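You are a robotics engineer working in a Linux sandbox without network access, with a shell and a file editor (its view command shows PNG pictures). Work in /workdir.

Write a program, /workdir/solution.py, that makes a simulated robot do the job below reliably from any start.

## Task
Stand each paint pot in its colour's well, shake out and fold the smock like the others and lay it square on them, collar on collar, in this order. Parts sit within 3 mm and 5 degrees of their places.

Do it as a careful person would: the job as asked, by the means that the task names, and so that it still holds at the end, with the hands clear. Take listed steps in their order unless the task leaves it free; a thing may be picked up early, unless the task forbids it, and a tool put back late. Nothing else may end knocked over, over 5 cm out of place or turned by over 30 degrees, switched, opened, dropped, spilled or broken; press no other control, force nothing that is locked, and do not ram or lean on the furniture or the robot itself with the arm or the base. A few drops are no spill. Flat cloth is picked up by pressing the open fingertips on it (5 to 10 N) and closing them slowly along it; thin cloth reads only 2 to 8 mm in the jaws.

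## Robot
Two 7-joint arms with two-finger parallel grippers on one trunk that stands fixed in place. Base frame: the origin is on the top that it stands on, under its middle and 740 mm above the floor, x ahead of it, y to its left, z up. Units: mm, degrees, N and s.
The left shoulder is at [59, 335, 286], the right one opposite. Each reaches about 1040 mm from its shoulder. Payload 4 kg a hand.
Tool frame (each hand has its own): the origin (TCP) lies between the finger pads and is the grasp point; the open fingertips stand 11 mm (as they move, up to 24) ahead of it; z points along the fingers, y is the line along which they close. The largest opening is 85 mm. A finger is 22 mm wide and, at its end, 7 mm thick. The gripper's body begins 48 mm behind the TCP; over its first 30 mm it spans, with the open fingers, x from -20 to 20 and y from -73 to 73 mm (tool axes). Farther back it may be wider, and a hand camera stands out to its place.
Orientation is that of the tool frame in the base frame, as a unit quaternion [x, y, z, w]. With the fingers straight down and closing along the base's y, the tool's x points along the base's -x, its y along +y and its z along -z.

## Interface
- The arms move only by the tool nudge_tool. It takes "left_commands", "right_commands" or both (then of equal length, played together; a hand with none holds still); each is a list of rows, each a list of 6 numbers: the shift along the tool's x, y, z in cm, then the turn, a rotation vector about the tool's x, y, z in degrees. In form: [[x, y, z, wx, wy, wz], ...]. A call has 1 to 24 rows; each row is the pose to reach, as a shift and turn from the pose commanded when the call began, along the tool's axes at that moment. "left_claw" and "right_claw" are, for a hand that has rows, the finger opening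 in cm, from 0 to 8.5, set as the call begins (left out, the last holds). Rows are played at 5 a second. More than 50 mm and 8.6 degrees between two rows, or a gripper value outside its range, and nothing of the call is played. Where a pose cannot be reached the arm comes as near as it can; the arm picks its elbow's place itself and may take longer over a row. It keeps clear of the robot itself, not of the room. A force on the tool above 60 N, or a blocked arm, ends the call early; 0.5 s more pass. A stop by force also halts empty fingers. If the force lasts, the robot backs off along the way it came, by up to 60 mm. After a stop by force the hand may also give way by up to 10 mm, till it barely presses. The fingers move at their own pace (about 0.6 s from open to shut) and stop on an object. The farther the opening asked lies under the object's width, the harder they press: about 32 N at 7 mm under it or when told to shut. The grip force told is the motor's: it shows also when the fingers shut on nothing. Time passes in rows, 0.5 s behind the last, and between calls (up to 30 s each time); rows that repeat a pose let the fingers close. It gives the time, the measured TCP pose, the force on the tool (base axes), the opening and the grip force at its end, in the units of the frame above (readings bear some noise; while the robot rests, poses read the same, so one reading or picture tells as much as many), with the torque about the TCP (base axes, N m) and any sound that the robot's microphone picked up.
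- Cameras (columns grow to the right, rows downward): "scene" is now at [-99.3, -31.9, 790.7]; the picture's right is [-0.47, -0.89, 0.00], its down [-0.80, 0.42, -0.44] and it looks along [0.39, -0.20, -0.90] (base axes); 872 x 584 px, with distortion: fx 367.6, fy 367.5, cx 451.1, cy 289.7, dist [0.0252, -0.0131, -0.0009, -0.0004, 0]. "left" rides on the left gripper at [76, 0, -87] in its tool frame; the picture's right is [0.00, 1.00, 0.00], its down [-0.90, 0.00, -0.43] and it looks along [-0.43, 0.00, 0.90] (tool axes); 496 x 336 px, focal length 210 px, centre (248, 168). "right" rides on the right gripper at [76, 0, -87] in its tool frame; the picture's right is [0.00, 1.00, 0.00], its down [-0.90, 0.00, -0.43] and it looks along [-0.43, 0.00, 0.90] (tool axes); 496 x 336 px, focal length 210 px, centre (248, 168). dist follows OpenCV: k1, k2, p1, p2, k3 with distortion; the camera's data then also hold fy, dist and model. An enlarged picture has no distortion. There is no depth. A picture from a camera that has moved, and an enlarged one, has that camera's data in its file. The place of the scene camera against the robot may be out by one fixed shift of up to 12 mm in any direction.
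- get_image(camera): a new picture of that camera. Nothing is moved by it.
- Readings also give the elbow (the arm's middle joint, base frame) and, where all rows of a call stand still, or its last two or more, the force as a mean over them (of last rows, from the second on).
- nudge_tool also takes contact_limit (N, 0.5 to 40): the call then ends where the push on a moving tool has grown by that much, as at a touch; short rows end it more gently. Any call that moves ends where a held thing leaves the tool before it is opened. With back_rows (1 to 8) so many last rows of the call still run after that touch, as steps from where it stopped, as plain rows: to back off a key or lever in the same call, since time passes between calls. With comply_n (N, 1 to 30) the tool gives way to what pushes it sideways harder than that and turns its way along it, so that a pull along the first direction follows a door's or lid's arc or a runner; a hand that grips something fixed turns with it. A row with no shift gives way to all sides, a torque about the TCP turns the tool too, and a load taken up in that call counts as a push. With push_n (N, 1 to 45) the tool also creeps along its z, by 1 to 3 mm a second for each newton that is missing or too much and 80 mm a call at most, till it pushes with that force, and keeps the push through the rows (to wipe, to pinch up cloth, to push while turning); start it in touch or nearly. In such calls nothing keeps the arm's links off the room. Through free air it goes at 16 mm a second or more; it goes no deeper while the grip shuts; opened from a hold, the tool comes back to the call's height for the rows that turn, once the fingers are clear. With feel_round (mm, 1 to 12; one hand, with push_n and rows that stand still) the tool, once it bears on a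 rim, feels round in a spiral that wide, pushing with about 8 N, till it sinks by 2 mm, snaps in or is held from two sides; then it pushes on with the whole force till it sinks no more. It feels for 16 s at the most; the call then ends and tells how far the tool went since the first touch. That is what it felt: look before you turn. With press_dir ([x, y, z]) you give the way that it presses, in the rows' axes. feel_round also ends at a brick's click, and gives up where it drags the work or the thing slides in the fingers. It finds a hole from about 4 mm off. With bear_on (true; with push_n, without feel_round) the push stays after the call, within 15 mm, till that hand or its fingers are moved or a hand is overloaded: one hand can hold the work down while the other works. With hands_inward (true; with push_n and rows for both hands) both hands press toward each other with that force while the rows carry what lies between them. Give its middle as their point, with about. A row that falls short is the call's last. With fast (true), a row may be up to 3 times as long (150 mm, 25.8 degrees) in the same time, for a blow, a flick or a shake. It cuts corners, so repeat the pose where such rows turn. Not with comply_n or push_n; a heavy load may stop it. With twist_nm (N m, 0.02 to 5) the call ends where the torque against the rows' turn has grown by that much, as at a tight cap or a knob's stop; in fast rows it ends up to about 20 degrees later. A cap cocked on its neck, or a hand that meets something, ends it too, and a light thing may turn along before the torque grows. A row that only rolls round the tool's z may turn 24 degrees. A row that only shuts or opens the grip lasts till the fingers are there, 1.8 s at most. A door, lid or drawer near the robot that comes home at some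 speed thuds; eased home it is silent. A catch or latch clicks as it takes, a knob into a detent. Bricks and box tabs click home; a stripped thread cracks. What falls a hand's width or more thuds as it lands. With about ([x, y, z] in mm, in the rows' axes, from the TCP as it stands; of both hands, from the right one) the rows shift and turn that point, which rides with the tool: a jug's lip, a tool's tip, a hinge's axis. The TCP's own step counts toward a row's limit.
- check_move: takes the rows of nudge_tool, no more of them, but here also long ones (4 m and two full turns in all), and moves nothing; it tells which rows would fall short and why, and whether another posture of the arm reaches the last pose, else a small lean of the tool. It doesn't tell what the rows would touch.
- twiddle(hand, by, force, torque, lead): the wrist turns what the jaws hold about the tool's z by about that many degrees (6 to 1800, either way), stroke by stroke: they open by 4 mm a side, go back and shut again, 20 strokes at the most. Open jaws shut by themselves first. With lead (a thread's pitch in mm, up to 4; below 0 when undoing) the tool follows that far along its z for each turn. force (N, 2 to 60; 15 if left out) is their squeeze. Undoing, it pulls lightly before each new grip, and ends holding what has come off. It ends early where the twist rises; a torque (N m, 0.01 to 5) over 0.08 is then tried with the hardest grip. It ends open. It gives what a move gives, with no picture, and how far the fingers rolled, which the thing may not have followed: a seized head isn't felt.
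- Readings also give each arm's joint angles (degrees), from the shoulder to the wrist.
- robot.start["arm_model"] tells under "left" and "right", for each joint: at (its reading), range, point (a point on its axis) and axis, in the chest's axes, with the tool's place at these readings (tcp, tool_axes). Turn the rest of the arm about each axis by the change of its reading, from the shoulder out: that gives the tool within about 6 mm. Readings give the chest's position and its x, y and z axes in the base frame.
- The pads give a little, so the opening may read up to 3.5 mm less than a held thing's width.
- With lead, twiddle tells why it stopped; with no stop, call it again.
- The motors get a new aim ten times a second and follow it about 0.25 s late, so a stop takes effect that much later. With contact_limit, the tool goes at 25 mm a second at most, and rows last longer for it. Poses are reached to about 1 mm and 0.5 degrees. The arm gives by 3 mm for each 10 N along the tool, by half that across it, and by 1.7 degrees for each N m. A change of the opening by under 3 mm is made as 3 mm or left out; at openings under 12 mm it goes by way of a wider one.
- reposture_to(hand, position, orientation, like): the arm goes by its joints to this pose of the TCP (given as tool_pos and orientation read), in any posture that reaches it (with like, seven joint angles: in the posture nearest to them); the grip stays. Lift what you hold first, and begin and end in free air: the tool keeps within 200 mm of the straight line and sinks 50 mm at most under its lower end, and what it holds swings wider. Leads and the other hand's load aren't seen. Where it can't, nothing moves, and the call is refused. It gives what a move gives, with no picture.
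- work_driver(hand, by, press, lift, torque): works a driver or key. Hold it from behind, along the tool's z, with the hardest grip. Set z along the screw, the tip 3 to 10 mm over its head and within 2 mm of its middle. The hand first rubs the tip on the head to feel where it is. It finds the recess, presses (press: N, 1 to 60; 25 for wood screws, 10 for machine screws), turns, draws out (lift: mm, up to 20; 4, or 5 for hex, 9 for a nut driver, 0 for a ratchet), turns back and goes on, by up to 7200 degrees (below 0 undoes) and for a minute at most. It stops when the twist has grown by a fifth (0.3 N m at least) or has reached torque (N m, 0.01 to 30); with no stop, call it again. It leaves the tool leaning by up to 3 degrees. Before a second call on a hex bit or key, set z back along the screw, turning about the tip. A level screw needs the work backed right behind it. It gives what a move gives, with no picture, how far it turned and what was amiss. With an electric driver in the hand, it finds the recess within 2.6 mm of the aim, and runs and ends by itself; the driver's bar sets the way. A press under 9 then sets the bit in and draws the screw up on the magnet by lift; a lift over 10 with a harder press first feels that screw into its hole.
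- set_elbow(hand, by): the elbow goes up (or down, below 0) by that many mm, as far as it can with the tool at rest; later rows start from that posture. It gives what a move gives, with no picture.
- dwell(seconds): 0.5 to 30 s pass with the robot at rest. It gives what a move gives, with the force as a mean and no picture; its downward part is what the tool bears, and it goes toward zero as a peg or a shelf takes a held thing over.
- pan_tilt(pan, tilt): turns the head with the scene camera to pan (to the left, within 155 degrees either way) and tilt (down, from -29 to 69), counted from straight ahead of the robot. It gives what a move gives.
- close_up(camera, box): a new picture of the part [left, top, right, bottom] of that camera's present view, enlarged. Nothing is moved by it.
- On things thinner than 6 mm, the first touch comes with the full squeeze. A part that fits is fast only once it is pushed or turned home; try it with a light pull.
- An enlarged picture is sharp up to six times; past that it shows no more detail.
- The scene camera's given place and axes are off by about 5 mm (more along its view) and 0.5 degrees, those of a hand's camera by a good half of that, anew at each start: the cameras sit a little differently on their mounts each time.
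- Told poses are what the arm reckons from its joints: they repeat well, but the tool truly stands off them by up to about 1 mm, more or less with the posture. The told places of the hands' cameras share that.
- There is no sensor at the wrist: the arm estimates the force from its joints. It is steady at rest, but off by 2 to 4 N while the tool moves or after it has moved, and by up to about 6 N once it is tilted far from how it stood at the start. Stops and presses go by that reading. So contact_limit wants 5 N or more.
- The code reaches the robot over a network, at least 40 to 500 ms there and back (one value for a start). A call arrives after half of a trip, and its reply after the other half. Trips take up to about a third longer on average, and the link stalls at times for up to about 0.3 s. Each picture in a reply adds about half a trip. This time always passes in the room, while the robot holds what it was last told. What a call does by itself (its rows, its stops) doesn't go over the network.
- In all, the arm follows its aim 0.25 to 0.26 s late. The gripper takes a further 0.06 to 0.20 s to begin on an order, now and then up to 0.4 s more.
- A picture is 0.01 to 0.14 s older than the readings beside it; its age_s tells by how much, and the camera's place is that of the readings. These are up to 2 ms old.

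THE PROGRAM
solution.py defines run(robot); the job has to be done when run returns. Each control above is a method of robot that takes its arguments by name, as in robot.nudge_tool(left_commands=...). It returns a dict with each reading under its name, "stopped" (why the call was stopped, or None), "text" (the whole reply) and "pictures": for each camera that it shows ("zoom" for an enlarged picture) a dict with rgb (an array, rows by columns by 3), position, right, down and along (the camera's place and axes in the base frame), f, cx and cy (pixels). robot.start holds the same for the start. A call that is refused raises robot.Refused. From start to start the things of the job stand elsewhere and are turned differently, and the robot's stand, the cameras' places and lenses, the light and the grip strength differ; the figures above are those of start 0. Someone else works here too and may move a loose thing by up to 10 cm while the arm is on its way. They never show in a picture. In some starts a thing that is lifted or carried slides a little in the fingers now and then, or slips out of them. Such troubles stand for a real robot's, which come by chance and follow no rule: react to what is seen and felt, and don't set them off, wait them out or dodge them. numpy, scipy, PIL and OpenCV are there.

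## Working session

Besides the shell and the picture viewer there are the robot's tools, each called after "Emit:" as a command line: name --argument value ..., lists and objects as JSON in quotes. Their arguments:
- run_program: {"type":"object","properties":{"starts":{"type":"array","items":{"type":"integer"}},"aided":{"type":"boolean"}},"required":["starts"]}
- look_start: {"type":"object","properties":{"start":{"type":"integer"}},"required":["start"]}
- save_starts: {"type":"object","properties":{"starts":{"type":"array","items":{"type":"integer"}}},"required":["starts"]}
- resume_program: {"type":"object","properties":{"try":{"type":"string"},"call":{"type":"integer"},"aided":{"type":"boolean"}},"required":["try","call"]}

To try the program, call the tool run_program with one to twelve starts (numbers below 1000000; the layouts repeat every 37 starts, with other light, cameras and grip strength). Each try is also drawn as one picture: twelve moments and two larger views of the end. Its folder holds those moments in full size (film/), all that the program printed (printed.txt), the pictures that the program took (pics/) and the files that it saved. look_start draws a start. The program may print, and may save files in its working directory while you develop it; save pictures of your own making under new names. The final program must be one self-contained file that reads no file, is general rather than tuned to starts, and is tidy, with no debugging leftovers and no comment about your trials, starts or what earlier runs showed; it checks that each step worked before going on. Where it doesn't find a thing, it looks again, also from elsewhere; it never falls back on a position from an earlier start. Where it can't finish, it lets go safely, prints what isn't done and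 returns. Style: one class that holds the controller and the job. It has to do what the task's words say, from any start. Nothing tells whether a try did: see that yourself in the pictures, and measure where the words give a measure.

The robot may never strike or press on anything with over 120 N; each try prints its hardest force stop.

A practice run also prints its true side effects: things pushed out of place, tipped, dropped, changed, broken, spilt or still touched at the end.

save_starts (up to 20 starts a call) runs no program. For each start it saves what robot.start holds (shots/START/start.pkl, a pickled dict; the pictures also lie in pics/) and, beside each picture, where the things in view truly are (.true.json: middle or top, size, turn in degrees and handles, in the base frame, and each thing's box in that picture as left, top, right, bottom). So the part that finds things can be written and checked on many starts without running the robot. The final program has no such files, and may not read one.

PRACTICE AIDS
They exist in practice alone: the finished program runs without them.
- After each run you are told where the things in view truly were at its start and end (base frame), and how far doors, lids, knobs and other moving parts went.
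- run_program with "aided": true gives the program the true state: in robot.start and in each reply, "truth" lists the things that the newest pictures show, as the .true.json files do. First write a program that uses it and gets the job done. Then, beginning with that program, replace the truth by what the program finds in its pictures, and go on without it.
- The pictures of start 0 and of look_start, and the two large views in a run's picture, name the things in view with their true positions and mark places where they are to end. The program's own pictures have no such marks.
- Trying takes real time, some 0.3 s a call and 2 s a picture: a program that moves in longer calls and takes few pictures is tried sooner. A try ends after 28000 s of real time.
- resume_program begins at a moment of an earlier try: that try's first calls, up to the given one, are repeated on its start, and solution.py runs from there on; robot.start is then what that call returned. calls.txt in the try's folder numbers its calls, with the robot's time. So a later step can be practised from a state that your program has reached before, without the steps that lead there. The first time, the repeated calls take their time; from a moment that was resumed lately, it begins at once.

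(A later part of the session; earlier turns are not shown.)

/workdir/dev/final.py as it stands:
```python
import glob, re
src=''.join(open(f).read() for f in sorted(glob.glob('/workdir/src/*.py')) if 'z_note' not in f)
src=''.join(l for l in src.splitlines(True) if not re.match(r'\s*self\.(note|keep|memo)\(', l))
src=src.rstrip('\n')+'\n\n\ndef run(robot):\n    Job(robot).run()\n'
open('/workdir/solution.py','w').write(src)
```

```bash
cd /workdir; cat src/d_cloth.py | sed -n 330,580p; sed -n 322,392p src/a_head.py; sed -n 1,35p src/b_core.py
```

```text
            goal = self.trailed(goal, edges)
        self.follow([station(0.5, 0.7, 10), station(0.8, 0.4, 28), station(1, 0, 35)], step=22)
        held = self.holds_cloth(*HANDS)
        self.release(heading(bearing(self.where('right')[:2] - drawn['right'][:2])))
        return held

    def lane(self):
        """Where the collar end is to lie when the smock is folded: between the holder and the table's edge."""
        ahead = self.far - 118
        shoulder = self.shoulder['left'][:2]
        return self.spot(ahead, shoulder @ self.leftward - np.sqrt(595 ** 2 - (ahead - shoulder @ self.forward) ** 2))

    def fold_far_side(self, frame, crease, neck):
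        """Folds in the held side of a smock whose near side is folded in, and draws it in line with the lane."""
        taper = np.degrees((np.clip(2 * neck + 9, PACKAGE[0] - 2, PACKAGE[0] + 8) - HEM_WIDTH) / 2 / 340)
        hem = frame[:2] - (mirrored(frame[:2], *crease)[1] + HEM_WIDTH / 2) * heading(crease[1])
        goal = np.r_[hem + self.forward * ((self.lane() - hem) @ self.forward), bearing(-self.leftward)]
        self.smock = placed([0, PACKAGE[1]], goal)
        return self.fold_over(np.r_[hem, crease[1] + 90 + taper], goal, (HEM_WIDTH / 2 + 11, 180 + taper), 18)

    def sleeve_shows(self, outline, frame, side):
        """Whether a smock's outline runs round one of its sleeves, as far as that is on the table."""
        sleeve = placed(np.linspace(HALF_OUTLINE[3:5], HALF_OUTLINE[4:6], 6).reshape(-1, 2) * [side, 1], frame)
        return (norm(sleeve[:, None] - outline).min(1) * self.on_table(sleeve, 10)).mean() < 20

    def fold_sides(self):
        """Shakes the smock out till it lies flat and face down, and folds its sides in; true if done."""
        taut, misses, lays = False, 0, 0
        for turn in range(18):
            found = self.find_smock()
            if not found:
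                return False
            self.memo()
            cells, outline, picture = found
            frame, crease, misfit = fit_smock(outline, straight_side(cells, bearing(-self.forward)))
            side = min((1, -1), key=lambda s: mirrored(placed([[160 * s, 0], [190 * s, 338]], frame), *crease)[1].max())
            hem, neck = -mirrored(np.array([placed([0, 25], frame), neck_middle(cells, frame, side)]), *crease)[1]
            tucked = max(norm(cells - tip).min() for tip in placed(HALF_OUTLINE[6] * [[1, 1], [-1, 1]], frame))
            body = patch_tones(picture, frame, [70 * side, 135], [60, 95], 8)
            flaws = np.array([misfit - 5, abs(hem - 79) - 14, abs(neck - 91) - 12, tucked - 17, wrinkles(body) - 7])
            self.note('fit', frame, np.array(crease), 'misfit %.1f hem %.0f neck %.0f area %.0f' % (misfit, hem, neck, len(cells) * .09), flaws, paint(body).sum() > 35, taut)
            spread = self.sleeve_shows(outline, frame, side) and len(cells) * 9 > 70000 and misses < 2
            face_down = paint(body).sum() < 35
            ready = taut and face_down and (flaws < turn * np.array([0.1, 0.6, 0.6, 0.5, 0.25])).all()
            if not spread or heading(frame[2]) @ self.leftward > 0 or lays > 6 - 2 * face_down and not ready:
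                # A sleeve's tip is wanted. While none shows, the other tips are taken by turns, which lets it fall out.
                way = (self.leftward, self.forward)[turn % 2] * (len(cells) * 9 > 45000)
                origin = placed([-200 * side, 0], frame) if spread else cells.mean(0) - 300 * way
                taut, lays = False, 0
                held = self.take_ends(self.tip_grip('right', cells, origin, 32 + 10 * misses), cells.mean(0))
                if held:
                    self.lay_open()
            else:
                held = self.pinch_at(self.side_grips(cells, frame, side), 30)
                if held and ready:
                    return self.fold_far_side(frame, crease, neck)
                if held:
                    taut, lays = self.lay_side(frame), lays + 1
            misses = 0 if held else misses + 1
        return False

    def end_grips(self, cells, frame, height, later):
        """The pinches at both corners of a folded smock's end (the frame's origin); the left hand takes the far one."""
        flat = local(cells, frame)
        edges = np.percentile(flat[flat[:, 1] < 40, 0], [3, 97])
        corners = edges.mean() + np.clip(np.ptp(edges) / 2 - 4, 66, 72) * np.array([-1, 1])
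        points = placed([[side, flat[abs(flat[:, 0] - side) < 8, 1].min(initial=20) + 8] for side in corners], frame)
        points = sorted(points, key=lambda point: -point @ self.forward)
        return {h: (lifted(point, height), frame[2], later) for h, point in zip(HANDS, points)}

    def fold_hem(self):
        """Draws the strip into the lane and folds its hem up toward the collar; true if done."""
        for _ in range(3):
            strip = self.folded_to(HALF_OUTLINE[:, 1].max(), 8)
            if not strip:
                return False
            self.memo()
            cells, frame, size = strip
            if not abs(local(neck_middle(cells, frame, -1), frame)[0]) < 20:
                return False
            goal = np.r_[self.lane() + size[1] * self.leftward, bearing(-self.leftward)]
            crease = size[1] - PACKAGE[1] - 14
            later = [pose(placed([0, along], goal) - frame[:2], 0, 0, lean * self.leftward)
                     for along, lean in ((0, 0), (2 * crease, 35))]
            if self.pinch_at(self.end_grips(cells, frame, 10, later), 30):
                self.smock = self.lane() + self.leftward * PACKAGE[1] / 2
                edges = sides(local(cells, frame), range(SHOULDERS - 45, SHOULDERS + 46, 10)).mean(0)
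                return self.fold_over(frame, goal, (crease, 90), 26, edges)
        return False

    # ---------------------------------------------------------------- piling

    def push_board(self, goal, side, gap):
        """Pushes the pile's board toward a frame by a long edge, going down this far behind it.

        Both open fingers push, which steers it. Where that is out of reach, the shut fingers push it a short way.
        """
        def behind(frame, distance, z):
            way = side * heading(frame[2] + 90)
            return pose(frame[:2] - way * (PILE_BOARD[0] / 2 + 11 + distance), z, bearing(-way), lean * way)

        opening, low = 85, -9
        for lean in (8, 0, -8):
            if self.in_reach('right', behind(self.pile, gap, 20)):
                break
        else:
            opening, low, goal = 0, 8, np.r_[placed([-110 * side, 0], self.pile), self.pile[2]]
        self.travel('right', behind(self.pile, gap, 130), opening, 170)
        self.move({'right': behind(self.pile, gap, low + 30)}, step=22, contact_limit=15)
        if self.move({'right': behind(self.pile, gap, low)}, step=8, contact_limit=10):
            frames = steered(self.pile, goal, side)
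            self.move({'right': [behind(frame, 0, low) for frame in frames]}, step=17)
            self.pile = frames[-1]
        self.move({'right': [behind(self.pile, gap, self.where('right')[2] + 3), behind(self.pile, gap + 15, 170)]})

    def slide_pile(self, goal):
        """Slides the pile on its board along the table to a frame; true if it is seen there."""
        side = np.sign((goal[:2] - self.pile[:2]) @ heading(self.pile[2] + 90))
        for gap in (15, 15, 15, 6, 24):
            if side * (goal[:2] - self.pile[:2]) @ heading(goal[2] + 90) < 25:
                break
            self.push_board(goal, side, gap)
            if not self.find_pile():
                return False
        return abs(local(self.pile[:2], goal)[0]) < 35 and abs(wrap(self.pile[2] - goal[2])) < 22

    def landing(self, frame, size):
        """Where the pile is to stand for both hands to reach it, beside the folded smock."""
        aside = min(placed([0, size[1]], frame) @ self.leftward - 140, self.holder() @ self.leftward - 265)
        ahead = max(self.pile[:2] @ self.forward, self.shoulder['right'][:2] @ self.forward + 280)
        return np.r_[self.spot(min(ahead, self.far - 135), aside), bearing(-self.forward)]

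    def turn_onto_pile(self, frame, size, turn):
        """Lifts the smock that is held by its fold (the frame's origin), turns it and draws it onto the pile."""
        first = {h: self.where(h) for h in HANDS}
        span = norm(first['left'][:2] - first['right'][:2]) + 2

        def station(middle, z, angle, lean=0):
            return {h: pose(middle + side * span / 2 * heading(frame[2] + 90 + angle), z,
                            first[h][3] + angle * (1 - WRIST_LAG / turn), lean * heading(frame[2] + angle))
                    for h, side in zip(HANDS, (1, -1))}

        outward = -heading(self.pile[2])
        top, near, end = placed([0, 140], frame), self.pile[:2] - 150 * outward, size[1] / 2 - 33
        lift = [station(placed([0, along], frame), z, 0) for along, z in ((25, 70), (70, 150), (130, 230), (140, 300))]
        over = [station(top + share * (near - top), 305, turn * min(1, 1.5 * share)) for share in (1 / 3, 2 / 3, 1)]
        lay = [station(self.pile[:2] + along * outward, PILE_TOP + z, turn, lean) for along, z, lean in (
            (-150, size[1] - 30, 0), (-105, size[1] - 35, 0), (end - 115, 140, 0),
            (end - 55, 90, 12), (end - 15, 45, 25), (end, 20, 30))]
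        self.follow(lift + over, step=42)
        self.follow(lay, step=26)
        held = self.holds_cloth(*HANDS)
        self.release(outward)
        self.smock = None
        return held

    def stack(self, leeway):
        """Lays the folded smock on the pile, which stands beside it; true if it lies square there."""
        for _ in range(3):
            package = self.folded_to(PACKAGE[1], 28)
            if not package:
                return False
            self.memo()
            cells, frame, size = package
            turn = wrap(self.pile[2] - frame[2] + 178)
            later = [pose(placed([0, 60], self.pile) - frame[:2], 0, turn - WRIST_LAG)]
            if self.pinch_at(self.end_grips(cells, frame, 20, later), 45):
                return self.turn_onto_pile(frame, size, turn) and self.lies_square(leeway)
        return False

    def take_off_pile(self):
        """Takes the smock back from the pile, unless most of it is seen beside it."""
        for _ in range(3):
            found = self.find_smock()
            if found and len(found[0]) * 9 > 15000:
                return
            middle = placed([0, 40], self.pile)
            if self.take_ends({'right': (lifted(middle, PILE_TOP + 15), self.pile[2])}, middle):
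                self.lay_open()
                return

    def put_smock_away(self):
        """Shakes out, folds and piles the smock, anew if it comes out untidy.

        The pile is slid to where both hands reach it, and back to its place afterward.
        """
        if not self.find_pile():
            return
        self.pile_home = self.pile
        for attempt in range(ATTEMPTS):
            if attempt:
                self.take_off_pile()
            package = self.fold_sides() and self.fold_hem() and self.folded_to(PACKAGE[1], 28)
            if package and self.find_pile() and self.slide_pile(self.landing(*package[1:])):
                self.stacked = self.stack(attempt)
            self.memo()
            self.slide_pile(self.pile_home)
            if self.stacked or norm(self.pile[:2] - self.pile_home[:2]) > 80:
                break

    # ---------------------------------------------------------------- the job

    def work(self):
        """Takes the steps in their order, each only if the one before it has worked."""
        if not self.survey():
            print('The table and the wells were not found.')
            return
        for hand in HANDS:
            self.unwind(hand)
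        self.find_wall(self.look('left'))
        self.note('wall', self.left, self.holder() @ self.leftward + 530)
        if all(self.calibrate(hand) or self.calibrate(hand) for hand in HANDS) and self.stand_pots():
            self.put_smock_away()
            if self.check_wells(COLOURS):
                self.stand_pots()
        for hand in HANDS:
            self.park(hand)

    def give_up(self):
        """Sets down whatever the hands still hold and lets it go."""
        if self.pile is not None:
            self.put_down()
        for hand in HANDS:
            if self.holds_pot(hand) and self.state[hand + '_gripper_force'] > 5:
                here = self.where(hand)
                self.move({hand: pose(here, 10, here[3], here[4:])}, step=5, contact_limit=6)
                self.let_go(hand, 60)

    def undone(self):
        """What is left of the job, in words."""
        left = [f'the {colour} pot is not in its well' for colour in COLOURS if colour not in self.seated]
        if not self.stacked:
            left.append('the smock does not lie neatly folded on the pile')
        if self.pile_home is not None and norm(self.pile[:2] - self.pile_home[:2]) > 50:
            left.append('the pile is out of place')
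        return left

    def run(self):
        try:
            self.work()
        except (self.robot.Refused, ValueError, IndexError, cv2.error) as error:
            print(f'Stopped early: {error}')
            self.give_up()
        print(f'Not done: {"; ".join(self.undone())}.' if self.undone() else 'Done.')
        return np.full(2, np.nan)
    return placed(flat[flat[:, 1] > flat[:, 1].max() - 4].mean(0) * [side, 1], frame)


def seams(picture, frame):
    """How much a folded smock shows of the dark lines of a neckband at the end that its frame points to."""
    tones = sample(picture, lifted(placed(grid((0, 0), 45, 1) * [1, 0.6] + [0, 68], frame), PILE_TOP))
    light = cv2.blur(np.nan_to_num(tones[..., 0]), (1, 5))
    lines = cv2.morphologyEx(light, cv2.MORPH_BLACKHAT, np.ones((1, 13), np.uint8))
    plain = cv2.erode(yellow(tones).astype(np.uint8), disc(6))
    return (plain * lines).mean()


def find_collar(picture, frame, height):
    """Where in its frame a folded smock's neck lies, by the dark arc of the front seam, and how clear that is."""
    arc = 58 * heading(np.linspace(200, 340, 29)).T
    necks = grid((0, NECK_ON_PILE), 60, 2).reshape(-1, 2)
    arcs = (sample(picture, lifted(placed(necks[:, None] + scale * arc, frame), height)) for scale in (0.9, 1, 1.1))
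    inner, seam, outer = (np.log(np.nan_to_num(tones[..., 0], nan=1) + 0.05) for tones in arcs)
    darkness = 100 * np.clip(np.minimum(inner, outer) - seam, -0.05, 0.1).mean(1)
    return necks[darkness.argmax()], darkness.max()


def patch_tones(picture, frame, middle, reach, height):
    """Colours over an oblong that is given in a frame."""
    return sample(picture, lifted(placed(grid((0, 0), 1, 1 / 30) * reach + middle, frame), height))


def paint(tones):
    """Mask of the paint spots, which only a smock's front has."""
    r, g, b = np.moveaxis(tones, -1, 0)
    return (g < 0.62 * r) | (g > r) | (b > 0.62 * g)


def wrinkles(tones):
    """How strongly creases shade the cloth, in percent."""
    light = np.log(np.nan_to_num(tones[..., 0], nan=1) + 0.02)
    light[cv2.dilate(paint(tones).astype(np.uint8), disc(4)) > 0] = np.median(light)
    return 100 * np.percentile(abs(cv2.GaussianBlur(light, (0, 0), 1.5) - cv2.GaussianBlur(light, (0, 0), 6)), 98)


def steered(first, last, side):
    """Frames that take a board, pushed square on a long edge, as near to a frame as gentle bends allow."""
    way = last[:2] - first[:2]
    normals = [side * heading(frame[2] + 90) for frame in (first, last)]
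    straight, length = bearing(sum(normals)), norm(way)
    end = first[:2] + length * heading(straight + np.clip(wrap(bearing(way) - straight), -length / 45, length / 45))
    curve = CubicHermiteSpline([0, 1], [first[:2], end], length * np.array(normals))
    return [np.r_[curve(share), wrap(bearing(side * curve(share, 1)) - 90)]
            for share in np.linspace(0, 1, int(length / 48) + 2)]


def sides(flat, rows):
    """How far a patch, given in its own frame, reaches to either side at some distances along it."""
    rows = [flat[abs(flat[:, 1] - along) < 3, 0] for along in rows]
    return np.array([[row.max(initial=0), -row.min(initial=0)] for row in rows])


def boxed(cells, rough):
    """The frame (at the middle of its low end, about along a heading) and the width and length of an oblong patch."""
    frame = np.r_[cells.mean(0), rough]
    for _ in range(3):
        flat = local(cells, frame)
        rows = np.linspace(*np.percentile(flat[:, 1], [8, 85]), 20)
        slope, middle = np.polyfit(rows, sides(flat, rows) @ [0.5, -0.5], 1)
        frame = np.r_[placed([middle, 0], frame), frame[2] - np.degrees(np.arctan(slope))]
    flat = local(cells, frame)
    end = flat[abs(flat[:, 0]) < 20, 1].min(initial=0)
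    size = np.ptp(np.percentile(flat[:, 0], [2, 98])) / 0.96, flat[:, 1].max() - end
    return np.r_[placed([0, end], frame), frame[2]], np.array(size)


class Job:
    """The controller and the job."""

    def __init__(self, robot):
        self.robot = robot
        self.state = robot.start
        chest = np.array(self.state['chest position'])
        models = self.state['arm_model']
        self.shoulder = {h: chest + [*models[h]['point'][0][:2], models[h]['point'][1][2]] for h in HANDS}
        self.handed = {h: np.sign(models[h]['axis'][0][2]) for h in HANDS}
        self.table_colour = {}
        self.mount_error = {}
        self.scene_shift = np.zeros(3)
        self.last_hand, self.lid_width = 'right', 2 * LID_RADIUS
        self.forward = self.leftward = self.far = None
        self.left = -np.inf
        self.wells, self.pots, self.seated = {}, {}, set()
        self.pile = self.pile_home = self.smock = None
        self.stacked = False
        self.blocked, self.mistaken = [], []

    # ---------------------------------------------------------------- arms

    def call(self, control, **arguments):
        reply = getattr(self.robot, control)(**arguments)
        if 'left_tool_pos' in reply:
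            self.state = reply
        return reply

    def where(self, hand):
        frame = Rotation.from_quat(self.state[hand + '_orientation']).as_matrix()
        return pose_of(np.array(self.state[hand + '_tool_pos']) + TCP_TO_TIP * frame[:, 2], frame)

    def width(self, hand):
```

```bash
cd /workdir; python dev/final.py; python dev/lint.py solution.py; python -c "import ast;ast.parse(open('solution.py').read())"; awk 'length>120' solution.py | wc -l; grep -n "note\|keep(\|memo" solution.py; wc solution.py; cp solution.py sol_052.py; cp -r src src_bak11; diff sol_049.py sol_052.py
```

```text
unused globals {'run'}
missing attrs set()
unused methods {'run', '__init__'}
long lines []
0
 1675 11209 89960 solution.py
31c31
< CARRY_HEIGHT = 105
---
> CARRY_HEIGHT, LOW_CARRY = 105, 56   # of the fingertips with a pot: over the other pots, and where the way is free
36,38c36,38
< PACKAGE = np.array([180, 211])  # the size to fold to: it spreads to that of the others when it is laid on them
< HEM_WIDTH = 158     # the hem is folded narrower, so that it stays hidden under the top layer
< ATTEMPTS = 4
---
> PACKAGE = np.array([175, 211])  # the size to fold to: it spreads to that of the others when it is laid on them
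> HEM_WIDTH = 155     # the hem is folded narrower, so that it stays hidden under the top layer
> ATTEMPTS = 5
575c575
<         """Takes one hand to a pose, over the things on the table."""
---
>         """Takes one hand to a pose, over the things on the table; without a new opening it carries, and goes slower."""
581c581
<         return self.move({hand: way}, None if claw is None else {hand: claw})
---
>         return self.move({hand: way}, step=28) if claw is None else self.move({hand: way}, {hand: claw})
876c876,877
<         return sorted(spots[good], key=lambda spot: norm(spot - [330, 0]))[:4]
---
>         spots = sorted(spots[good], key=lambda spot: norm(spot - [330, 0]))
>         return spots[:4] + sorted(spots[4:20], key=lambda spot: norm(spot - self.pots[colour]))[:1]
909c910,915
<             yield cost + abs(pitch) / 3 + first[0] + second[0], first[1], second[1], width, home
---
>             cost += abs(pitch) / 3 + first[0] + second[0] + (not home) * norm(place[0][:2] - pads[:2]) / 50
>             yield cost, first[1], second[1], width, home
> 
>     def neighbours(self, colour):
>         """The places of the other pots and of the wells."""
>         return np.array([point for c, point in self.pots.items() if c != colour] + list(self.wells.values()))
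915d920
<         others = np.reshape([p for c, p in self.pots.items() if c != colour] + list(self.wells.values()), (-1, 1, 2))
920c925
<             if short > 10 and norm(path[1:, :2] - others).min() > 55 and all(
---
>             if short > 10 and norm(path[1:, None, :2] - self.neighbours(colour)).min() > 55 and all(
924c929
<         return way + [pose(way[-1], CARRY_HEIGHT, pick[3], pick[4:])]
---
>         return way + [pose(way[-1], max(LOW_CARRY, pick[2] + 25), pick[3], pick[4:])]
940c945,955
<     def lower(self, hand, place, gap):
---
>     def carry_height(self, hand, colour, place):
>         """How high the held pot is taken to a place: low if the way is free, so that it can't fall far."""
>         for share in np.linspace(0, 1, 16):
>             p = self.between(hand, self.where(hand), place, share)
>             p = self.reachable(hand, pose(p, LOW_CARRY, p[3], p[4:]))
>             if (norm(self.neighbours(colour) - p[:2]).min() < 90 or self.room(p, 50, colour) < 12
>                     or hand_points(p, 50)[:, 2].min() < 20):
>                 return CARRY_HEIGHT
>         return LOW_CARRY
> 
>     def lower(self, hand, colour, place, gap):
943c958
<         if (self.travel(hand, above + [0, 0, 15, 0, 0, 0], height=CARRY_HEIGHT)
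---
>         if (self.travel(hand, above + [0, 0, 15, 0, 0, 0], height=self.carry_height(hand, colour, place))
983c998
<         if goal is None or not self.lower(hand, goal, depth + 4):
---
>         if goal is None or not self.lower(hand, colour, goal, depth + 4):
996,997c1011,1012
<         cost, place = min(options, key=lambda option: option[0], default=(np.inf, None))
<         return pick if cost == np.inf else place
---
>         options = [(cost + norm(place[:2] - pick[:2]) / 50, place) for cost, place in options if cost < np.inf]
>         return min(options, key=lambda option: option[0], default=(0, pick))[1]
1071c1086
<                 self.lower(hand, pick, 5)
---
>                 self.lower(hand, colour, pick, 5)
1085c1100
<         down = any(self.holds_pot(hand) and self.lower(hand, p, 18) for p in (place, pick, pick))
---
>         down = any(self.holds_pot(hand) and self.lower(hand, colour, p, 18) for p in (place, pick, pick))
1187c1202
<         flaws = np.r_[outside(cells, self.pile, FOLDED).max() - 21, widths.max() - FOLDED[0] - 23,
---
>         flaws = np.r_[outside(cells, self.pile, FOLDED).max() - 20, widths.max() - FOLDED[0] - 19,
1189c1204
<                       abs(neck - [0, NECK_ON_PILE]) - [23, 17], 2 * creases - 16]
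---
>                       abs(neck - [0, NECK_ON_PILE]) - [20, 17], 2 * creases - 16]
1433c1448
<         taper = np.degrees((np.clip(2 * neck + 14, PACKAGE[0] - 2, PACKAGE[0] + 8) - HEM_WIDTH) / 2 / 340)
---
>         taper = np.degrees((np.clip(2 * neck + 9, PACKAGE[0] - 2, PACKAGE[0] + 8) - HEM_WIDTH) / 2 / 340)
```

Emit:
run_program --starts '[259,260,261,262,263,264,265,266,267,268,269,270]'

```text
start 259: the program ran to its end; ended at 2084 s after 894 calls; force stops 0; side effects: none; picture: runs/052_start259/film.png
truly, at the start (base frame, mm): paint pot middle [324.0, 339.0, 23.0], turned -69.0 degrees; paint pot middle [376.0, 106.0, 32.0], turned -87.0 degrees; paint pot middle [315.0, 97.0, 32.0], turned 100.0 degrees; paint pot middle [397.0, 306.0, 19.0], turned 169.0 degrees; paint pot middle [324.0, 198.0, 32.0], turned -162.0 degrees; yellow painting smock middle [-31.0, -627.0, 32.0], its own corners (two of the hem, then the upper outer ends) [[4.0, -698.0, 1.0], [-32.0, -635.0, 1.0], [41.0, -543.0, 1.0], [-80.0, -708.0, 1.0]], the middle of its top edge [-43.0, -541.0, 5.0], 21% lying open; pots board middle [270.0, 165.0, 5.0], turned 90.0 degrees; beech pot holder middle [188.0, 165.0, 18.0], turned 90.0 degrees
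truly, at the end (base frame, mm): paint pot middle [153.0, 107.0, 40.0], turned -70.0 degrees; paint pot middle [154.0, 165.0, 40.0], turned -103.0 degrees; paint pot middle [155.0, 223.0, 40.0], turned 9.0 degrees; paint pot middle [213.0, 105.0, 40.0], turned 53.0 degrees; paint pot middle [214.0, 221.0, 40.0], turned -163.0 degrees; yellow painting smock middle [295.0, -562.0, 65.0], its own corners (two of the hem, then the upper outer ends) [[205.0, -620.0, 55.0], [234.0, -491.0, 54.0], [237.0, -542.0, 68.0], [250.0, -526.0, 83.0]], the middle of its top edge [180.0, -546.0, 52.0], 29% lying open; folded smock middle [282.0, -566.0, 40.0], turned 89.0 degrees
Done.

start 260: the program ran to its end; ended at 2013 s after 796 calls; force stops 0; side effects: none; picture: runs/052_start260/film.png
truly, at the start (base frame, mm): paint pot middle [446.0, 179.0, 23.0], turned -34.0 degrees; paint pot middle [496.0, -13.0, 32.0], turned -17.0 degrees; paint pot middle [415.0, -53.0, 32.0], turned 100.0 degrees; paint pot middle [506.0, 94.0, 32.0], turned -109.0 degrees; paint pot middle [385.0, 17.0, 32.0], turned -74.0 degrees; yellow painting smock middle [110.0, -748.0, 32.0], its own corners (two of the hem, then the upper outer ends) [[105.0, -827.0, 1.0], [105.0, -754.0, 1.0], [214.0, -711.0, 1.0], [27.0, -793.0, 1.0]], the middle of its top edge [142.0, -668.0, 5.0], 21% lying open; pots board middle [370.0, 15.0, 5.0], turned 90.0 degrees; beech pot holder middle [288.0, 15.0, 18.0], turned 90.0 degrees; folded smock middle [384.0, -702.0, 40.0], turned 95.0 degrees
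truly, at the end (base frame, mm): paint pot middle [258.0, -42.0, 40.0], turned -34.0 degrees; paint pot middle [258.0, 16.0, 40.0], turned 13.0 degrees; paint pot middle [258.0, 74.0, 40.0], turned 100.0 degrees; paint pot middle [318.0, -43.0, 40.0], turned -117.0 degrees; paint pot middle [317.0, 74.0, 40.0], turned -58.0 degrees; yellow painting smock middle [399.0, -697.0, 66.0], its own corners (two of the hem, then the upper outer ends) [[314.0, -716.0, 57.0], [348.0, -649.0, 56.0], [331.0, -640.0, 55.0], [327.0, -694.0, 69.0]], the middle of its top edge [278.0, -698.0, 52.0], 30% lying open; folded smock middle [380.0, -700.0, 40.0], turned 96.0 degrees
Done.

start 261: the program ran to its end; ended at 1689 s after 736 calls; force stops 0; side effects: none; picture: runs/052_start261/film.png
truly, at the start (base frame, mm): paint pot middle [436.0, 189.0, 23.0], turned -164.0 degrees; paint pot middle [512.0, 49.0, 32.0], turned 111.0 degrees; paint pot middle [415.0, -53.0, 32.0], turned 100.0 degrees; paint pot middle [495.0, -78.0, 32.0], turned -170.0 degrees; paint pot middle [438.0, 49.0, 32.0], turned 51.0 degrees; yellow painting smock middle [68.0, -746.0, 32.0], its own corners (two of the hem, then the upper outer ends) [[73.0, -825.0, 1.0], [64.0, -753.0, 1.0], [166.0, -696.0, 1.0], [-9.0, -801.0, 1.0]], the middle of its top edge [89.0, -662.0, 5.0], 21% lying open; pots board middle [370.0, 15.0, 5.0], turned 90.0 degrees; folded smock middle [408.0, -708.0, 40.0], turned 94.0 degrees; beech pot holder middle [288.0, 15.0, 18.0], turned 90.0 degrees; folded smock middle [396.0, -714.0, 19.0], turned 91.0 degrees; smock board middle [403.0, -713.0, 5.0], turned 92.0 degrees
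truly, at the end (base frame, mm): paint pot middle [258.0, -42.0, 40.0], turned -164.0 degrees; paint pot middle [257.0, 16.0, 40.0], turned 126.0 degrees; paint pot middle [258.0, 74.0, 40.0], turned 115.0 degrees; paint pot middle [318.0, -42.0, 40.0], turned -155.0 degrees; paint pot middle [317.0, 74.0, 40.0], turned 51.0 degrees; yellow painting smock middle [412.0, -705.0, 64.0], its own corners (two of the hem, then the upper outer ends) [[315.0, -748.0, 52.0], [356.0, -634.0, 59.0], [338.0, -655.0, 59.0], [361.0, -684.0, 78.0]], the middle of its top edge [294.0, -713.0, 52.0], 29% lying open; folded smock middle [405.0, -705.0, 40.0], turned 91.0 degrees
Done.

start 262: the program ran to its end; ended at 555 s after 319 calls; force stops 0; side effects: none; picture: runs/052_start262/film.png
truly, at the start (base frame, mm): paint pot middle [451.0, 194.0, 23.0], turned -176.0 degrees; paint pot middle [480.0, -81.0, 32.0], turned -54.0 degrees; paint pot middle [386.0, -31.0, 32.0], turned 154.0 degrees; paint pot middle [507.0, 68.0, 32.0], turned -87.0 degrees; paint pot middle [432.0, 49.0, 32.0], turned -101.0 degrees; yellow painting smock middle [67.0, -747.0, 32.0], its own corners (two of the hem, then the upper outer ends) [[97.0, -820.0, 1.0], [66.0, -755.0, 1.0], [144.0, -668.0, 1.0], [12.0, -824.0, 1.0]], the middle of its top edge [61.0, -661.0, 5.0], 20% lying open; folded smock middle [404.0, -736.0, 40.0], turned 97.0 degrees; folded smock middle [392.0, -745.0, 19.0], turned 94.0 degrees; smock board middle [399.0, -741.0, 5.0], turned 96.0 degrees; pots board middle [370.0, 15.0, 5.0], turned 90.0 degrees; beech pot holder middle [288.0, 15.0, 18.0], turned 90.0 degrees
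truly, at the end (base frame, mm): paint pot middle [259.0, -44.0, 40.0], turned 169.0 degrees; paint pot middle [259.0, 14.0, 40.0], turned -22.0 degrees; paint pot middle [259.0, 73.0, 40.0], turned 169.0 degrees; paint pot middle [318.0, -44.0, 40.0], turned -87.0 degrees; paint pot middle [319.0, 73.0, 40.0], turned -102.0 degrees; yellow painting smock middle [412.0, -728.0, 64.0], its own corners (two of the hem, then the upper outer ends) [[298.0, -799.0, 65.0], [326.0, -668.0, 65.0], [356.0, -657.0, 70.0], [385.0, -715.0, 71.0]], the middle of its top edge [305.0, -724.0, 55.0], 29% lying open
Done.

start 263: the program ran to its end; ended at 784 s after 422 calls; force stops 0; side effects: none; picture: runs/052_start263/film.png
truly, at the start (base frame, mm): paint pot middle [295.0, 199.0, 23.0], turned 40.0 degrees; paint pot middle [510.0, 48.0, 18.0], turned -89.0 degrees; paint pot middle [451.0, -128.0, 32.0], turned 164.0 degrees; paint pot middle [350.0, -114.0, 32.0], turned -60.0 degrees; paint pot middle [513.0, -5.0, 18.0], turned 80.0 degrees; yellow painting smock middle [32.0, -803.0, 32.0], its own corners (two of the hem, then the upper outer ends) [[11.0, -880.0, 1.0], [26.0, -808.0, 1.0], [141.0, -788.0, 1.0], [-58.0, -831.0, 1.0]], the middle of its top edge [80.0, -731.0, 5.0], 20% lying open; folded smock middle [329.0, -824.0, 40.0], turned 91.0 degrees; folded smock middle [319.0, -828.0, 19.0], turned 88.0 degrees; smock board middle [324.0, -829.0, 5.0], turned 90.0 degrees; pots board middle [320.0, -35.0, 5.0], turned 90.0 degrees; beech pot holder middle [238.0, -35.0, 18.0], turned 90.0 degrees
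truly, at the end (base frame, mm): paint pot middle [210.0, -92.0, 40.0], turned 25.0 degrees; paint pot middle [210.0, -35.0, 40.0], turned -20.0 degrees; paint pot middle [210.0, 23.0, 40.0], turned -166.0 degrees; paint pot middle [270.0, -93.0, 40.0], turned -46.0 degrees; paint pot middle [271.0, 23.0, 40.0], turned 55.0 degrees; yellow painting smock middle [344.0, -822.0, 63.0], its own corners (two of the hem, then the upper outer ends) [[236.0, -909.0, 57.0], [275.0, -756.0, 66.0], [278.0, -758.0, 69.0], [300.0, -800.0, 75.0]], the middle of its top edge [229.0, -819.0, 52.0], 29% lying open
Done.

start 264: the program ran to its end; ended at 871 s after 387 calls; force stops 0; side effects: none; picture: runs/052_start264/film.png
truly, at the start (base frame, mm): paint pot middle [446.0, 151.0, 23.0], turned -121.0 degrees; paint pot middle [505.0, -61.0, 32.0], turned -31.0 degrees; paint pot middle [415.0, -53.0, 32.0], turned 100.0 degrees; paint pot middle [482.0, 81.0, 32.0], turned -6.0 degrees; paint pot middle [489.0, 18.0, 32.0], turned -139.0 degrees; yellow painting smock middle [106.0, -756.0, 32.0], its own corners (two of the hem, then the upper outer ends) [[106.0, -835.0, 1.0], [102.0, -762.0, 1.0], [207.0, -711.0, 1.0], [26.0, -806.0, 1.0]], the middle of its top edge [132.0, -673.0, 5.0], 20% lying open; pots board middle [370.0, 15.0, 5.0], turned 90.0 degrees; folded smock middle [406.0, -733.0, 40.0], turned 105.0 degrees; beech pot holder middle [288.0, 15.0, 18.0], turned 90.0 degrees; folded smock middle [396.0, -745.0, 19.0], turned 102.0 degrees; smock board middle [402.0, -739.0, 5.0], turned 103.0 degrees
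truly, at the end (base frame, mm): paint pot middle [259.0, -47.0, 40.0], turned -122.0 degrees; paint pot middle [259.0, 12.0, 40.0], turned -1.0 degrees; paint pot middle [259.0, 70.0, 40.0], turned 115.0 degrees; paint pot middle [319.0, -47.0, 40.0], turned -21.0 degrees; paint pot middle [319.0, 70.0, 40.0], turned -139.0 degrees; yellow painting smock middle [414.0, -727.0, 65.0], its own corners (two of the hem, then the upper outer ends) [[318.0, -828.0, 59.0], [368.0, -685.0, 66.0], [342.0, -687.0, 60.0], [370.0, -726.0, 78.0]], the middle of its top edge [306.0, -751.0, 52.0], 28% lying open
Done.

start 265: the program ran to its end; ended at 943 s after 451 calls; force stops 1, the hardest at 60 N; side effects: none; picture: runs/052_start265/film.png
truly, at the start (base frame, mm): paint pot middle [180.0, 313.0, 23.0], turned -180.0 degrees; paint pot middle [397.0, 139.0, 32.0], turned 2.0 degrees; paint pot middle [353.0, 200.0, 32.0], turned 94.0 degrees; paint pot middle [299.0, 268.0, 32.0], turned 94.0 degrees; paint pot middle [265.0, 187.0, 32.0], turned 29.0 degrees; yellow painting smock middle [608.0, -609.0, 32.0], its own corners (two of the hem, then the upper outer ends) [[650.0, -676.0, 2.0], [608.0, -617.0, 1.0], [671.0, -518.0, 1.0], [567.0, -694.0, 1.0]], the middle of its top edge [587.0, -525.0, 5.0], 20% lying open; pots board middle [251.0, 131.0, 5.0], turned 135.0 degrees; beech pot holder middle [193.0, 73.0, 18.0], turned 135.0 degrees
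truly, at the end (base frame, mm): paint pot middle [206.0, 3.0, 40.0], turned -79.0 degrees; paint pot middle [166.0, 45.0, 40.0], turned 32.0 degrees; paint pot middle [125.0, 87.0, 40.0], turned 108.0 degrees; paint pot middle [249.0, 46.0, 40.0], turned 76.0 degrees; paint pot middle [167.0, 128.0, 40.0], turned 29.0 degrees; yellow painting smock middle [757.0, -313.0, 64.0], its own corners (two of the hem, then the upper outer ends) [[697.0, -403.0, 52.0], [651.0, -302.0, 52.0], [667.0, -269.0, 65.0], [733.0, -315.0, 69.0]], the middle of its top edge [655.0, -361.0, 52.0], 30% lying open; folded smock middle [749.0, -325.0, 40.0], turned 123.0 degrees; folded smock middle [740.0, -331.0, 19.0], turned 121.0 degrees
Done.

start 266: the program ran to its end; ended at 581 s after 315 calls; force stops 0; side effects: none; picture: runs/052_start266/film.png
truly, at the start (base frame, mm): paint pot middle [359.0, 353.0, 23.0], turned 92.0 degrees; paint pot middle [401.0, 227.0, 32.0], turned -164.0 degrees; paint pot middle [408.0, 82.0, 32.0], turned 15.0 degrees; paint pot middle [507.0, 68.0, 32.0], turned 36.0 degrees; paint pot middle [383.0, 143.0, 32.0], turned 176.0 degrees; yellow painting smock middle [95.0, -615.0, 32.0], its own corners (two of the hem, then the upper outer ends) [[74.0, -691.0, 1.0], [89.0, -620.0, 1.0], [205.0, -601.0, 1.0], [4.0, -642.0, 1.0]], the middle of its top edge [143.0, -543.0, 5.0], 20% lying open; pots board middle [370.0, 165.0, 5.0], turned 90.0 degrees; beech pot holder middle [288.0, 165.0, 18.0], turned 90.0 degrees; folded smock middle [398.0, -591.0, 40.0], turned 106.0 degrees; folded smock middle [388.0, -603.0, 19.0], turned 103.0 degrees
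truly, at the end (base frame, mm): paint pot middle [251.0, 110.0, 40.0], turned 90.0 degrees; paint pot middle [253.0, 169.0, 40.0], turned -152.0 degrees; paint pot middle [256.0, 227.0, 40.0], turned 17.0 degrees; paint pot middle [310.0, 108.0, 40.0], turned 36.0 degrees; paint pot middle [316.0, 224.0, 40.0], turned 174.0 degrees; yellow painting smock middle [404.0, -587.0, 65.0], its own corners (two of the hem, then the upper outer ends) [[328.0, -661.0, 56.0], [337.0, -562.0, 52.0], [324.0, -543.0, 57.0], [364.0, -597.0, 72.0]], the middle of its top edge [289.0, -615.0, 52.0], 30% lying open; folded smock middle [394.0, -587.0, 40.0], turned 107.0 degrees; folded smock middle [384.0, -598.0, 19.0], turned 104.0 degrees
Done.

start 267: the program ran to its end; ended at 2079 s after 907 calls; force stops 0; side effects: none; picture: runs/052_start267/film.png
truly, at the start (base frame, mm): paint pot middle [283.0, 74.0, 23.0], turned -9.0 degrees; paint pot middle [462.0, -117.0, 19.0], turned -96.0 degrees; paint pot middle [315.0, -153.0, 32.0], turned 100.0 degrees; paint pot middle [380.0, -20.0, 32.0], turned 83.0 degrees; paint pot middle [292.0, -63.0, 32.0], turned -82.0 degrees; yellow painting smock middle [-12.0, -840.0, 32.0], its own corners (two of the hem, then the upper outer ends) [[0.0, -918.0, 1.0], [-15.0, -847.0, 1.0], [82.0, -782.0, 1.0], [-84.0, -901.0, 1.0]], the middle of its top edge [3.0, -755.0, 5.0], 21% lying open; pots board middle [270.0, -85.0, 5.0], turned 90.0 degrees; folded smock middle [309.0, -815.0, 40.0], turned 104.0 degrees
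truly, at the end (base frame, mm): paint pot middle [186.0, -145.0, 40.0], turned -10.0 degrees; paint pot middle [181.0, -87.0, 40.0], turned -88.0 degrees; paint pot middle [177.0, -30.0, 40.0], turned 120.0 degrees; paint pot middle [247.0, -141.0, 40.0], turned 88.0 degrees; paint pot middle [237.0, -26.0, 40.0], turned -62.0 degrees; yellow painting smock middle [312.0, -810.0, 66.0], its own corners (two of the hem, then the upper outer ends) [[229.0, -921.0, 54.0], [248.0, -766.0, 59.0], [233.0, -760.0, 61.0], [249.0, -837.0, 66.0]], the middle of its top edge [199.0, -832.0, 52.0], 29% lying open
Done.

start 268: the program ran to its end; ended at 721 s after 360 calls; force stops 0; side effects: none; picture: runs/052_start268/film.png
truly, at the start (base frame, mm): paint pot middle [361.0, 399.0, 23.0], turned -162.0 degrees; paint pot middle [510.0, 145.0, 32.0], turned -131.0 degrees; paint pot middle [423.0, 132.0, 32.0], turned 175.0 degrees; paint pot middle [480.0, 311.0, 32.0], turned 124.0 degrees; paint pot middle [415.0, 215.0, 32.0], turned 150.0 degrees; yellow painting smock middle [84.0, -521.0, 32.0], its own corners (two of the hem, then the upper outer ends) [[113.0, -595.0, 1.0], [83.0, -529.0, 1.0], [163.0, -444.0, 1.0], [28.0, -597.0, 1.0]], the middle of its top edge [80.0, -435.0, 5.0], 21% lying open; pots board middle [370.0, 215.0, 5.0], turned 90.0 degrees; beech pot holder middle [288.0, 215.0, 18.0], turned 90.0 degrees
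truly, at the end (base frame, mm): paint pot middle [261.0, 154.0, 40.0], turned 138.0 degrees; paint pot middle [261.0, 212.0, 40.0], turned -161.0 degrees; paint pot middle [261.0, 271.0, 40.0], turned 175.0 degrees; paint pot middle [320.0, 154.0, 40.0], turned 94.0 degrees; paint pot middle [322.0, 270.0, 40.0], turned 149.0 degrees; yellow painting smock middle [421.0, -532.0, 64.0], its own corners (two of the hem, then the upper outer ends) [[332.0, -567.0, 63.0], [337.0, -482.0, 58.0], [351.0, -497.0, 68.0], [380.0, -514.0, 73.0]], the middle of its top edge [304.0, -531.0, 52.0], 28% lying open; folded smock middle [412.0, -530.0, 40.0], turned 93.0 degrees; folded smock middle [401.0, -536.0, 19.0], turned 90.0 degrees; smock board middle [407.0, -535.0, 5.0], turned 92.0 degrees
Done.

start 269: the program ran to its end; ended at 672 s after 336 calls; force stops 0; side effects: none; picture: runs/052_start269/film.png
truly, at the start (base frame, mm): paint pot middle [356.0, 285.0, 23.0], turned 135.0 degrees; paint pot middle [382.0, 81.0, 32.0], turned 75.0 degrees; paint pot middle [315.0, 47.0, 32.0], turned 100.0 degrees; paint pot middle [404.0, 211.0, 32.0], turned 38.0 degrees; paint pot middle [409.0, -22.0, 18.0], turned 0.0 degrees; yellow painting smock middle [-19.0, -632.0, 32.0], its own corners (two of the hem, then the upper outer ends) [[-44.0, -707.0, 1.0], [-25.0, -636.0, 1.0], [92.0, -623.0, 1.0], [-110.0, -653.0, 1.0]], the middle of its top edge [34.0, -563.0, 5.0], 21% lying open; folded smock middle [304.0, -601.0, 40.0], turned 86.0 degrees; folded smock middle [294.0, -600.0, 19.0], turned 84.0 degrees; pots board middle [270.0, 115.0, 5.0], turned 90.0 degrees; smock board middle [298.0, -605.0, 5.0], turned 85.0 degrees
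truly, at the end (base frame, mm): paint pot middle [156.0, 62.0, 40.0], turned 153.0 degrees; paint pot middle [154.0, 119.0, 40.0], turned 107.0 degrees; paint pot middle [154.0, 178.0, 40.0], turned 57.0 degrees; paint pot middle [217.0, 63.0, 40.0], turned 26.0 degrees; paint pot middle [213.0, 179.0, 40.0], turned -135.0 degrees; yellow painting smock middle [320.0, -600.0, 65.0], its own corners (two of the hem, then the upper outer ends) [[202.0, -633.0, 63.0], [236.0, -565.0, 67.0], [262.0, -540.0, 74.0], [278.0, -589.0, 83.0]], the middle of its top edge [211.0, -601.0, 58.0], 26% lying open; folded smock middle [303.0, -599.0, 40.0], turned 87.0 degrees
Done.

start 270: the program ran to its end; ended at 769 s after 385 calls; force stops 0; side effects: none; picture: runs/052_start270/film.png
truly, at the start (base frame, mm): paint pot middle [304.0, 198.0, 23.0], turned 107.0 degrees; paint pot middle [411.0, -73.0, 32.0], turned 77.0 degrees; paint pot middle [303.0, 0.0, 32.0], turned -161.0 degrees; paint pot middle [459.0, 79.0, 19.0], turned -94.0 degrees; paint pot middle [354.0, 66.0, 32.0], turned -77.0 degrees; yellow painting smock middle [-2.0, -748.0, 32.0], its own corners (two of the hem, then the upper outer ends) [[-19.0, -825.0, 1.0], [-8.0, -753.0, 1.0], [106.0, -726.0, 1.0], [-91.0, -780.0, 1.0]], the middle of its top edge [42.0, -673.0, 5.0], 21% lying open; folded smock middle [298.0, -729.0, 40.0], turned 90.0 degrees; folded smock middle [288.0, -732.0, 19.0], turned 87.0 degrees; smock board middle [292.0, -734.0, 5.0], turned 89.0 degrees; pots board middle [270.0, 15.0, 5.0], turned 90.0 degrees; beech pot holder middle [188.0, 15.0, 18.0], turned 90.0 degrees
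truly, at the end (base frame, mm): paint pot middle [158.0, -43.0, 40.0], turned 122.0 degrees; paint pot middle [157.0, 15.0, 40.0], turned 122.0 degrees; paint pot middle [157.0, 73.0, 40.0], turned -146.0 degrees; paint pot middle [218.0, -42.0, 40.0], turned -162.0 degrees; paint pot middle [217.0, 74.0, 40.0], turned -91.0 degrees; yellow painting smock middle [299.0, -718.0, 65.0], its own corners (two of the hem, then the upper outer ends) [[208.0, -755.0, 62.0], [220.0, -671.0, 62.0], [236.0, -668.0, 72.0], [235.0, -732.0, 69.0]], the middle of its top edge [183.0, -704.0, 52.0], 29% lying open
Done.
```

```bash
cd /workdir/dev; cat meas.py; python meas.py 4 1800 $(for s in 259 260 261 262 263 264 265 266 267 268 269 270; do echo 052_start$s; done)
```

```text
"""outline of the pile before and of the smock after it is laid on, from the pictures of a clean run"""
import sys
from fin import *
np.set_printoptions(precision=0,suppress=True,linewidth=200)
def tones(f,p):
    rgb=cv2.GaussianBlur(cv2.imread(f)[...,::-1].astype(np.float32),(0,0),.7)
    s=sample(dict(p,tones=rgb),lifted(grid(p['position'],300,10),0)).reshape(-1,3); r,g,b=s.T
    s=s[(r<1.14*g)&(r>.75*g)&(b>.68*g)&(b<1.1*g)&(g>70)]
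    return dict(p,tones=rgb/np.median(s,0))
def patch(q,z,c):
    pts=grid(c,190,1); m=tidy(tidy(yellow(sample(q,lifted(pts,z))),0,3),6,2)
    b=blobs(m); b=min(b[:2],key=lambda b:norm(pts[b].mean(0)-c)); return pts,b
ims=[]
for run in sys.argv[3:]:
    V=[(f,p) for f,p in pile_views(run)]
    # views with the camera turned to the right are those of the pile
    fwd=45 if int(run.split('start')[1])%37 in (6,24,28) else 0
    P=[(f,p) for f,p in V if abs(wrap(bearing(-p['down'])-fwd+90))<25]
    pos=np.array([p['position'][:2] for _,p in P])
    near=[i for i in range(len(P)) if norm(pos[i]-pos[-1])>110]
    i=near[-1]
    while i-1 not in near or norm(pos[i]-pos[i-1])>60: i-=1
    (f0,p0),(f1,p1)=P[i-1],P[i]
    q0,q1=tones(f0,p0),tones(f1,p1)
    c=p1['position'][:2]+heading(fwd-90)*42
    pts,b0=patch(q0,51,c); _,b1=patch(q1,66,c)
    m,size,a=cv2.minAreaRect(pts[b0].astype(np.float32)); a=a+90*(size[1]>size[0]); a=min((a,a+180),key=lambda a:abs(wrap(a-fwd-180)))
    fr=np.r_[m,a]; l0,l1=local(pts[b0],fr),local(pts[b1],fr)
    rows=range(-90,85,5); e0,e1=sides(l0,rows),sides(l1,rows)
    mid=lambda e:np.polyfit(list(rows),e@[.5,-.5],1)
    n0,_=find_collar(q0,fr,51); n1,cl=find_collar(q1,fr,66)
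    print(run[4:],f0[-13:-10],f1[-13:-10],'pile',np.ptp(l0,axis=0),'smock',np.ptp(l1,axis=0),'past edges',np.r_[l1.max(0)-l0.max(0),l0.min(0)-l1.min(0)],
          'least side',(e1-e0).min(0),'stick',(e1-np.median(e1,0)).max().round(),'turn %.1f'%np.degrees(mid(e1)[0]-mid(e0)[0]),'collar',n1-n0)
    pts2,b2=patch(q1,60,c); l2=local(pts2[b2],fr); w=sides(l2,range(-100,101,20)).sum(1)
    print('      own box',np.sort(cv2.minAreaRect(l2.astype(np.float32))[1]),'pct',np.ptp(np.percentile(l2,[1,99],axis=0),axis=0),'rows',w)
    im=np.nan_to_num(sample(p1,lifted(placed(grid((0,0),150,.6).transpose(1,0,2)*[-1,1],fr),66))).astype(np.uint8).copy()
    for x,y in local(pts[rim(b0)],fr): cv2.circle(im,(int((150-x)/.6),int((150+y)/.6)),0,(255,0,0),-1)
    cv2.putText(im,run[9:],(4,20),0,.7,(255,0,255),2); ims.append(im)
cols,w=int(sys.argv[1]),int(sys.argv[2])
while len(ims)%cols: ims.append(ims[0]*0)
m=np.vstack([np.hstack(ims[i:i+cols]) for i in range(0,len(ims),cols)])
cv2.imwrite('/workdir/dev/v.jpg',cv2.resize(m,None,fx=w/m.shape[1],fy=w/m.shape[1],interpolation=cv2.INTER_AREA),[1,90])
start259 898 916 pile [183. 223.] smock [204. 238.] past edges [14.  2.  7. 12.] least side [ 7. -5.] stick 6.0 turn 1.7 collar [20. 14.]
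      own box [203. 232.] pct [193. 222.] rows [180. 180. 188. 189. 193. 202. 202. 201. 200. 193. 165.]
start260 803 818 pile [184. 214.] smock [189. 246.] past edges [ 5. 10.  0. 22.] least side [ 2. -3.] stick 2.0 turn 0.8 collar [16. 10.]
      own box [195. 243.] pct [184. 227.] rows [186. 177. 186. 187. 188. 190. 190. 191. 190. 190. 164.]
start261 738 755 pile [184. 216.] smock [200. 236.] past edges [ 4. 12. 12.  8.] least side [ -3. -12.] stick 6.0 turn -1.0 collar [-6. 18.]
      own box [202. 238.] pct [191. 223.] rows [176. 160. 183. 184. 191. 195. 198. 201. 200. 198. 189.]
start262 300 316 pile [184. 217.] smock [203. 226.] past edges [14.  3.  5.  6.] least side [ 1. -2.] stick 7.0 turn 2.5 collar [18.  0.]
      own box [203. 229.] pct [195. 213.] rows [165. 190. 183. 185. 191. 197. 198. 202. 202. 203. 184.]
start263 408 424 pile [183. 215.] smock [201. 228.] past edges [ 1.  2. 17. 11.] least side [-3.  8.] stick 4.0 turn -0.5 collar [0. 2.]
      own box [202. 231.] pct [192. 215.] rows [165. 188. 186. 189. 197. 198. 199. 198. 198. 197. 152.]
start264 376 393 pile [183. 217.] smock [204. 231.] past edges [ 8. -0. 13. 14.] least side [-8.  0.] stick 10.0 turn 1.0 collar [6. 4.]
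      own box [211. 234.] pct [191. 219.] rows [158. 174. 179. 181. 186. 191. 194. 200. 204. 211. 161.]
start265 448 464 pile [183. 216.] smock [208. 229.] past edges [10.  2. 15. 11.] least side [ 0. -3.] stick 9.0 turn 0.1 collar [20.  4.]
      own box [210. 231.] pct [195. 215.] rows [169. 192. 190. 189. 198. 202. 206. 206. 205. 182. 149.]
start266 295 311 pile [184. 215.] smock [202. 236.] past edges [ 3. 11. 15. 10.] least side [-3.  2.] stick 8.0 turn -1.0 collar [-2. 14.]
      own box [205. 240.] pct [193. 223.] rows [184. 184. 187. 188. 190. 195. 202. 203. 204. 201. 186.]
start267 864 880 pile [183. 216.] smock [201. 231.] past edges [ 5. 10. 13.  5.] least side [ 1. -8.] stick 9.0 turn -4.2 collar [ 2. 14.]
      own box [202. 235.] pct [194. 220.] rows [170. 186. 185. 188. 192. 194. 200. 199. 197. 195. 178.]
start268 346 364 pile [180. 214.] smock [186. 230.] past edges [0. 9. 6. 7.] least side [-10.  -5.] stick 5.0 turn 0.6 collar [ 2. 14.]
      own box [189. 234.] pct [178. 220.] rows [171. 164. 171. 176. 179. 182. 186. 188. 188. 185. 161.]
start269 317 337 pile [183. 214.] smock [187. 221.] past edges [-3. -3.  7. 10.] least side [-11.  -1.] stick 3.0 turn -0.7 collar [-10.  -8.]
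      own box [190. 223.] pct [180. 210.] rows [169. 177. 179. 181. 186. 185. 187. 188. 181. 172. 120.]
start270 368 387 pile [183. 217.] smock [190. 230.] past edges [7. 9. 0. 4.] least side [  6. -19.] stick 3.0 turn -1.0 collar [18. 18.]
      own box [198. 233.] pct [187. 216.] rows [175. 166. 186. 186. 186. 194. 196. 198. 190. 189. 169.]
```

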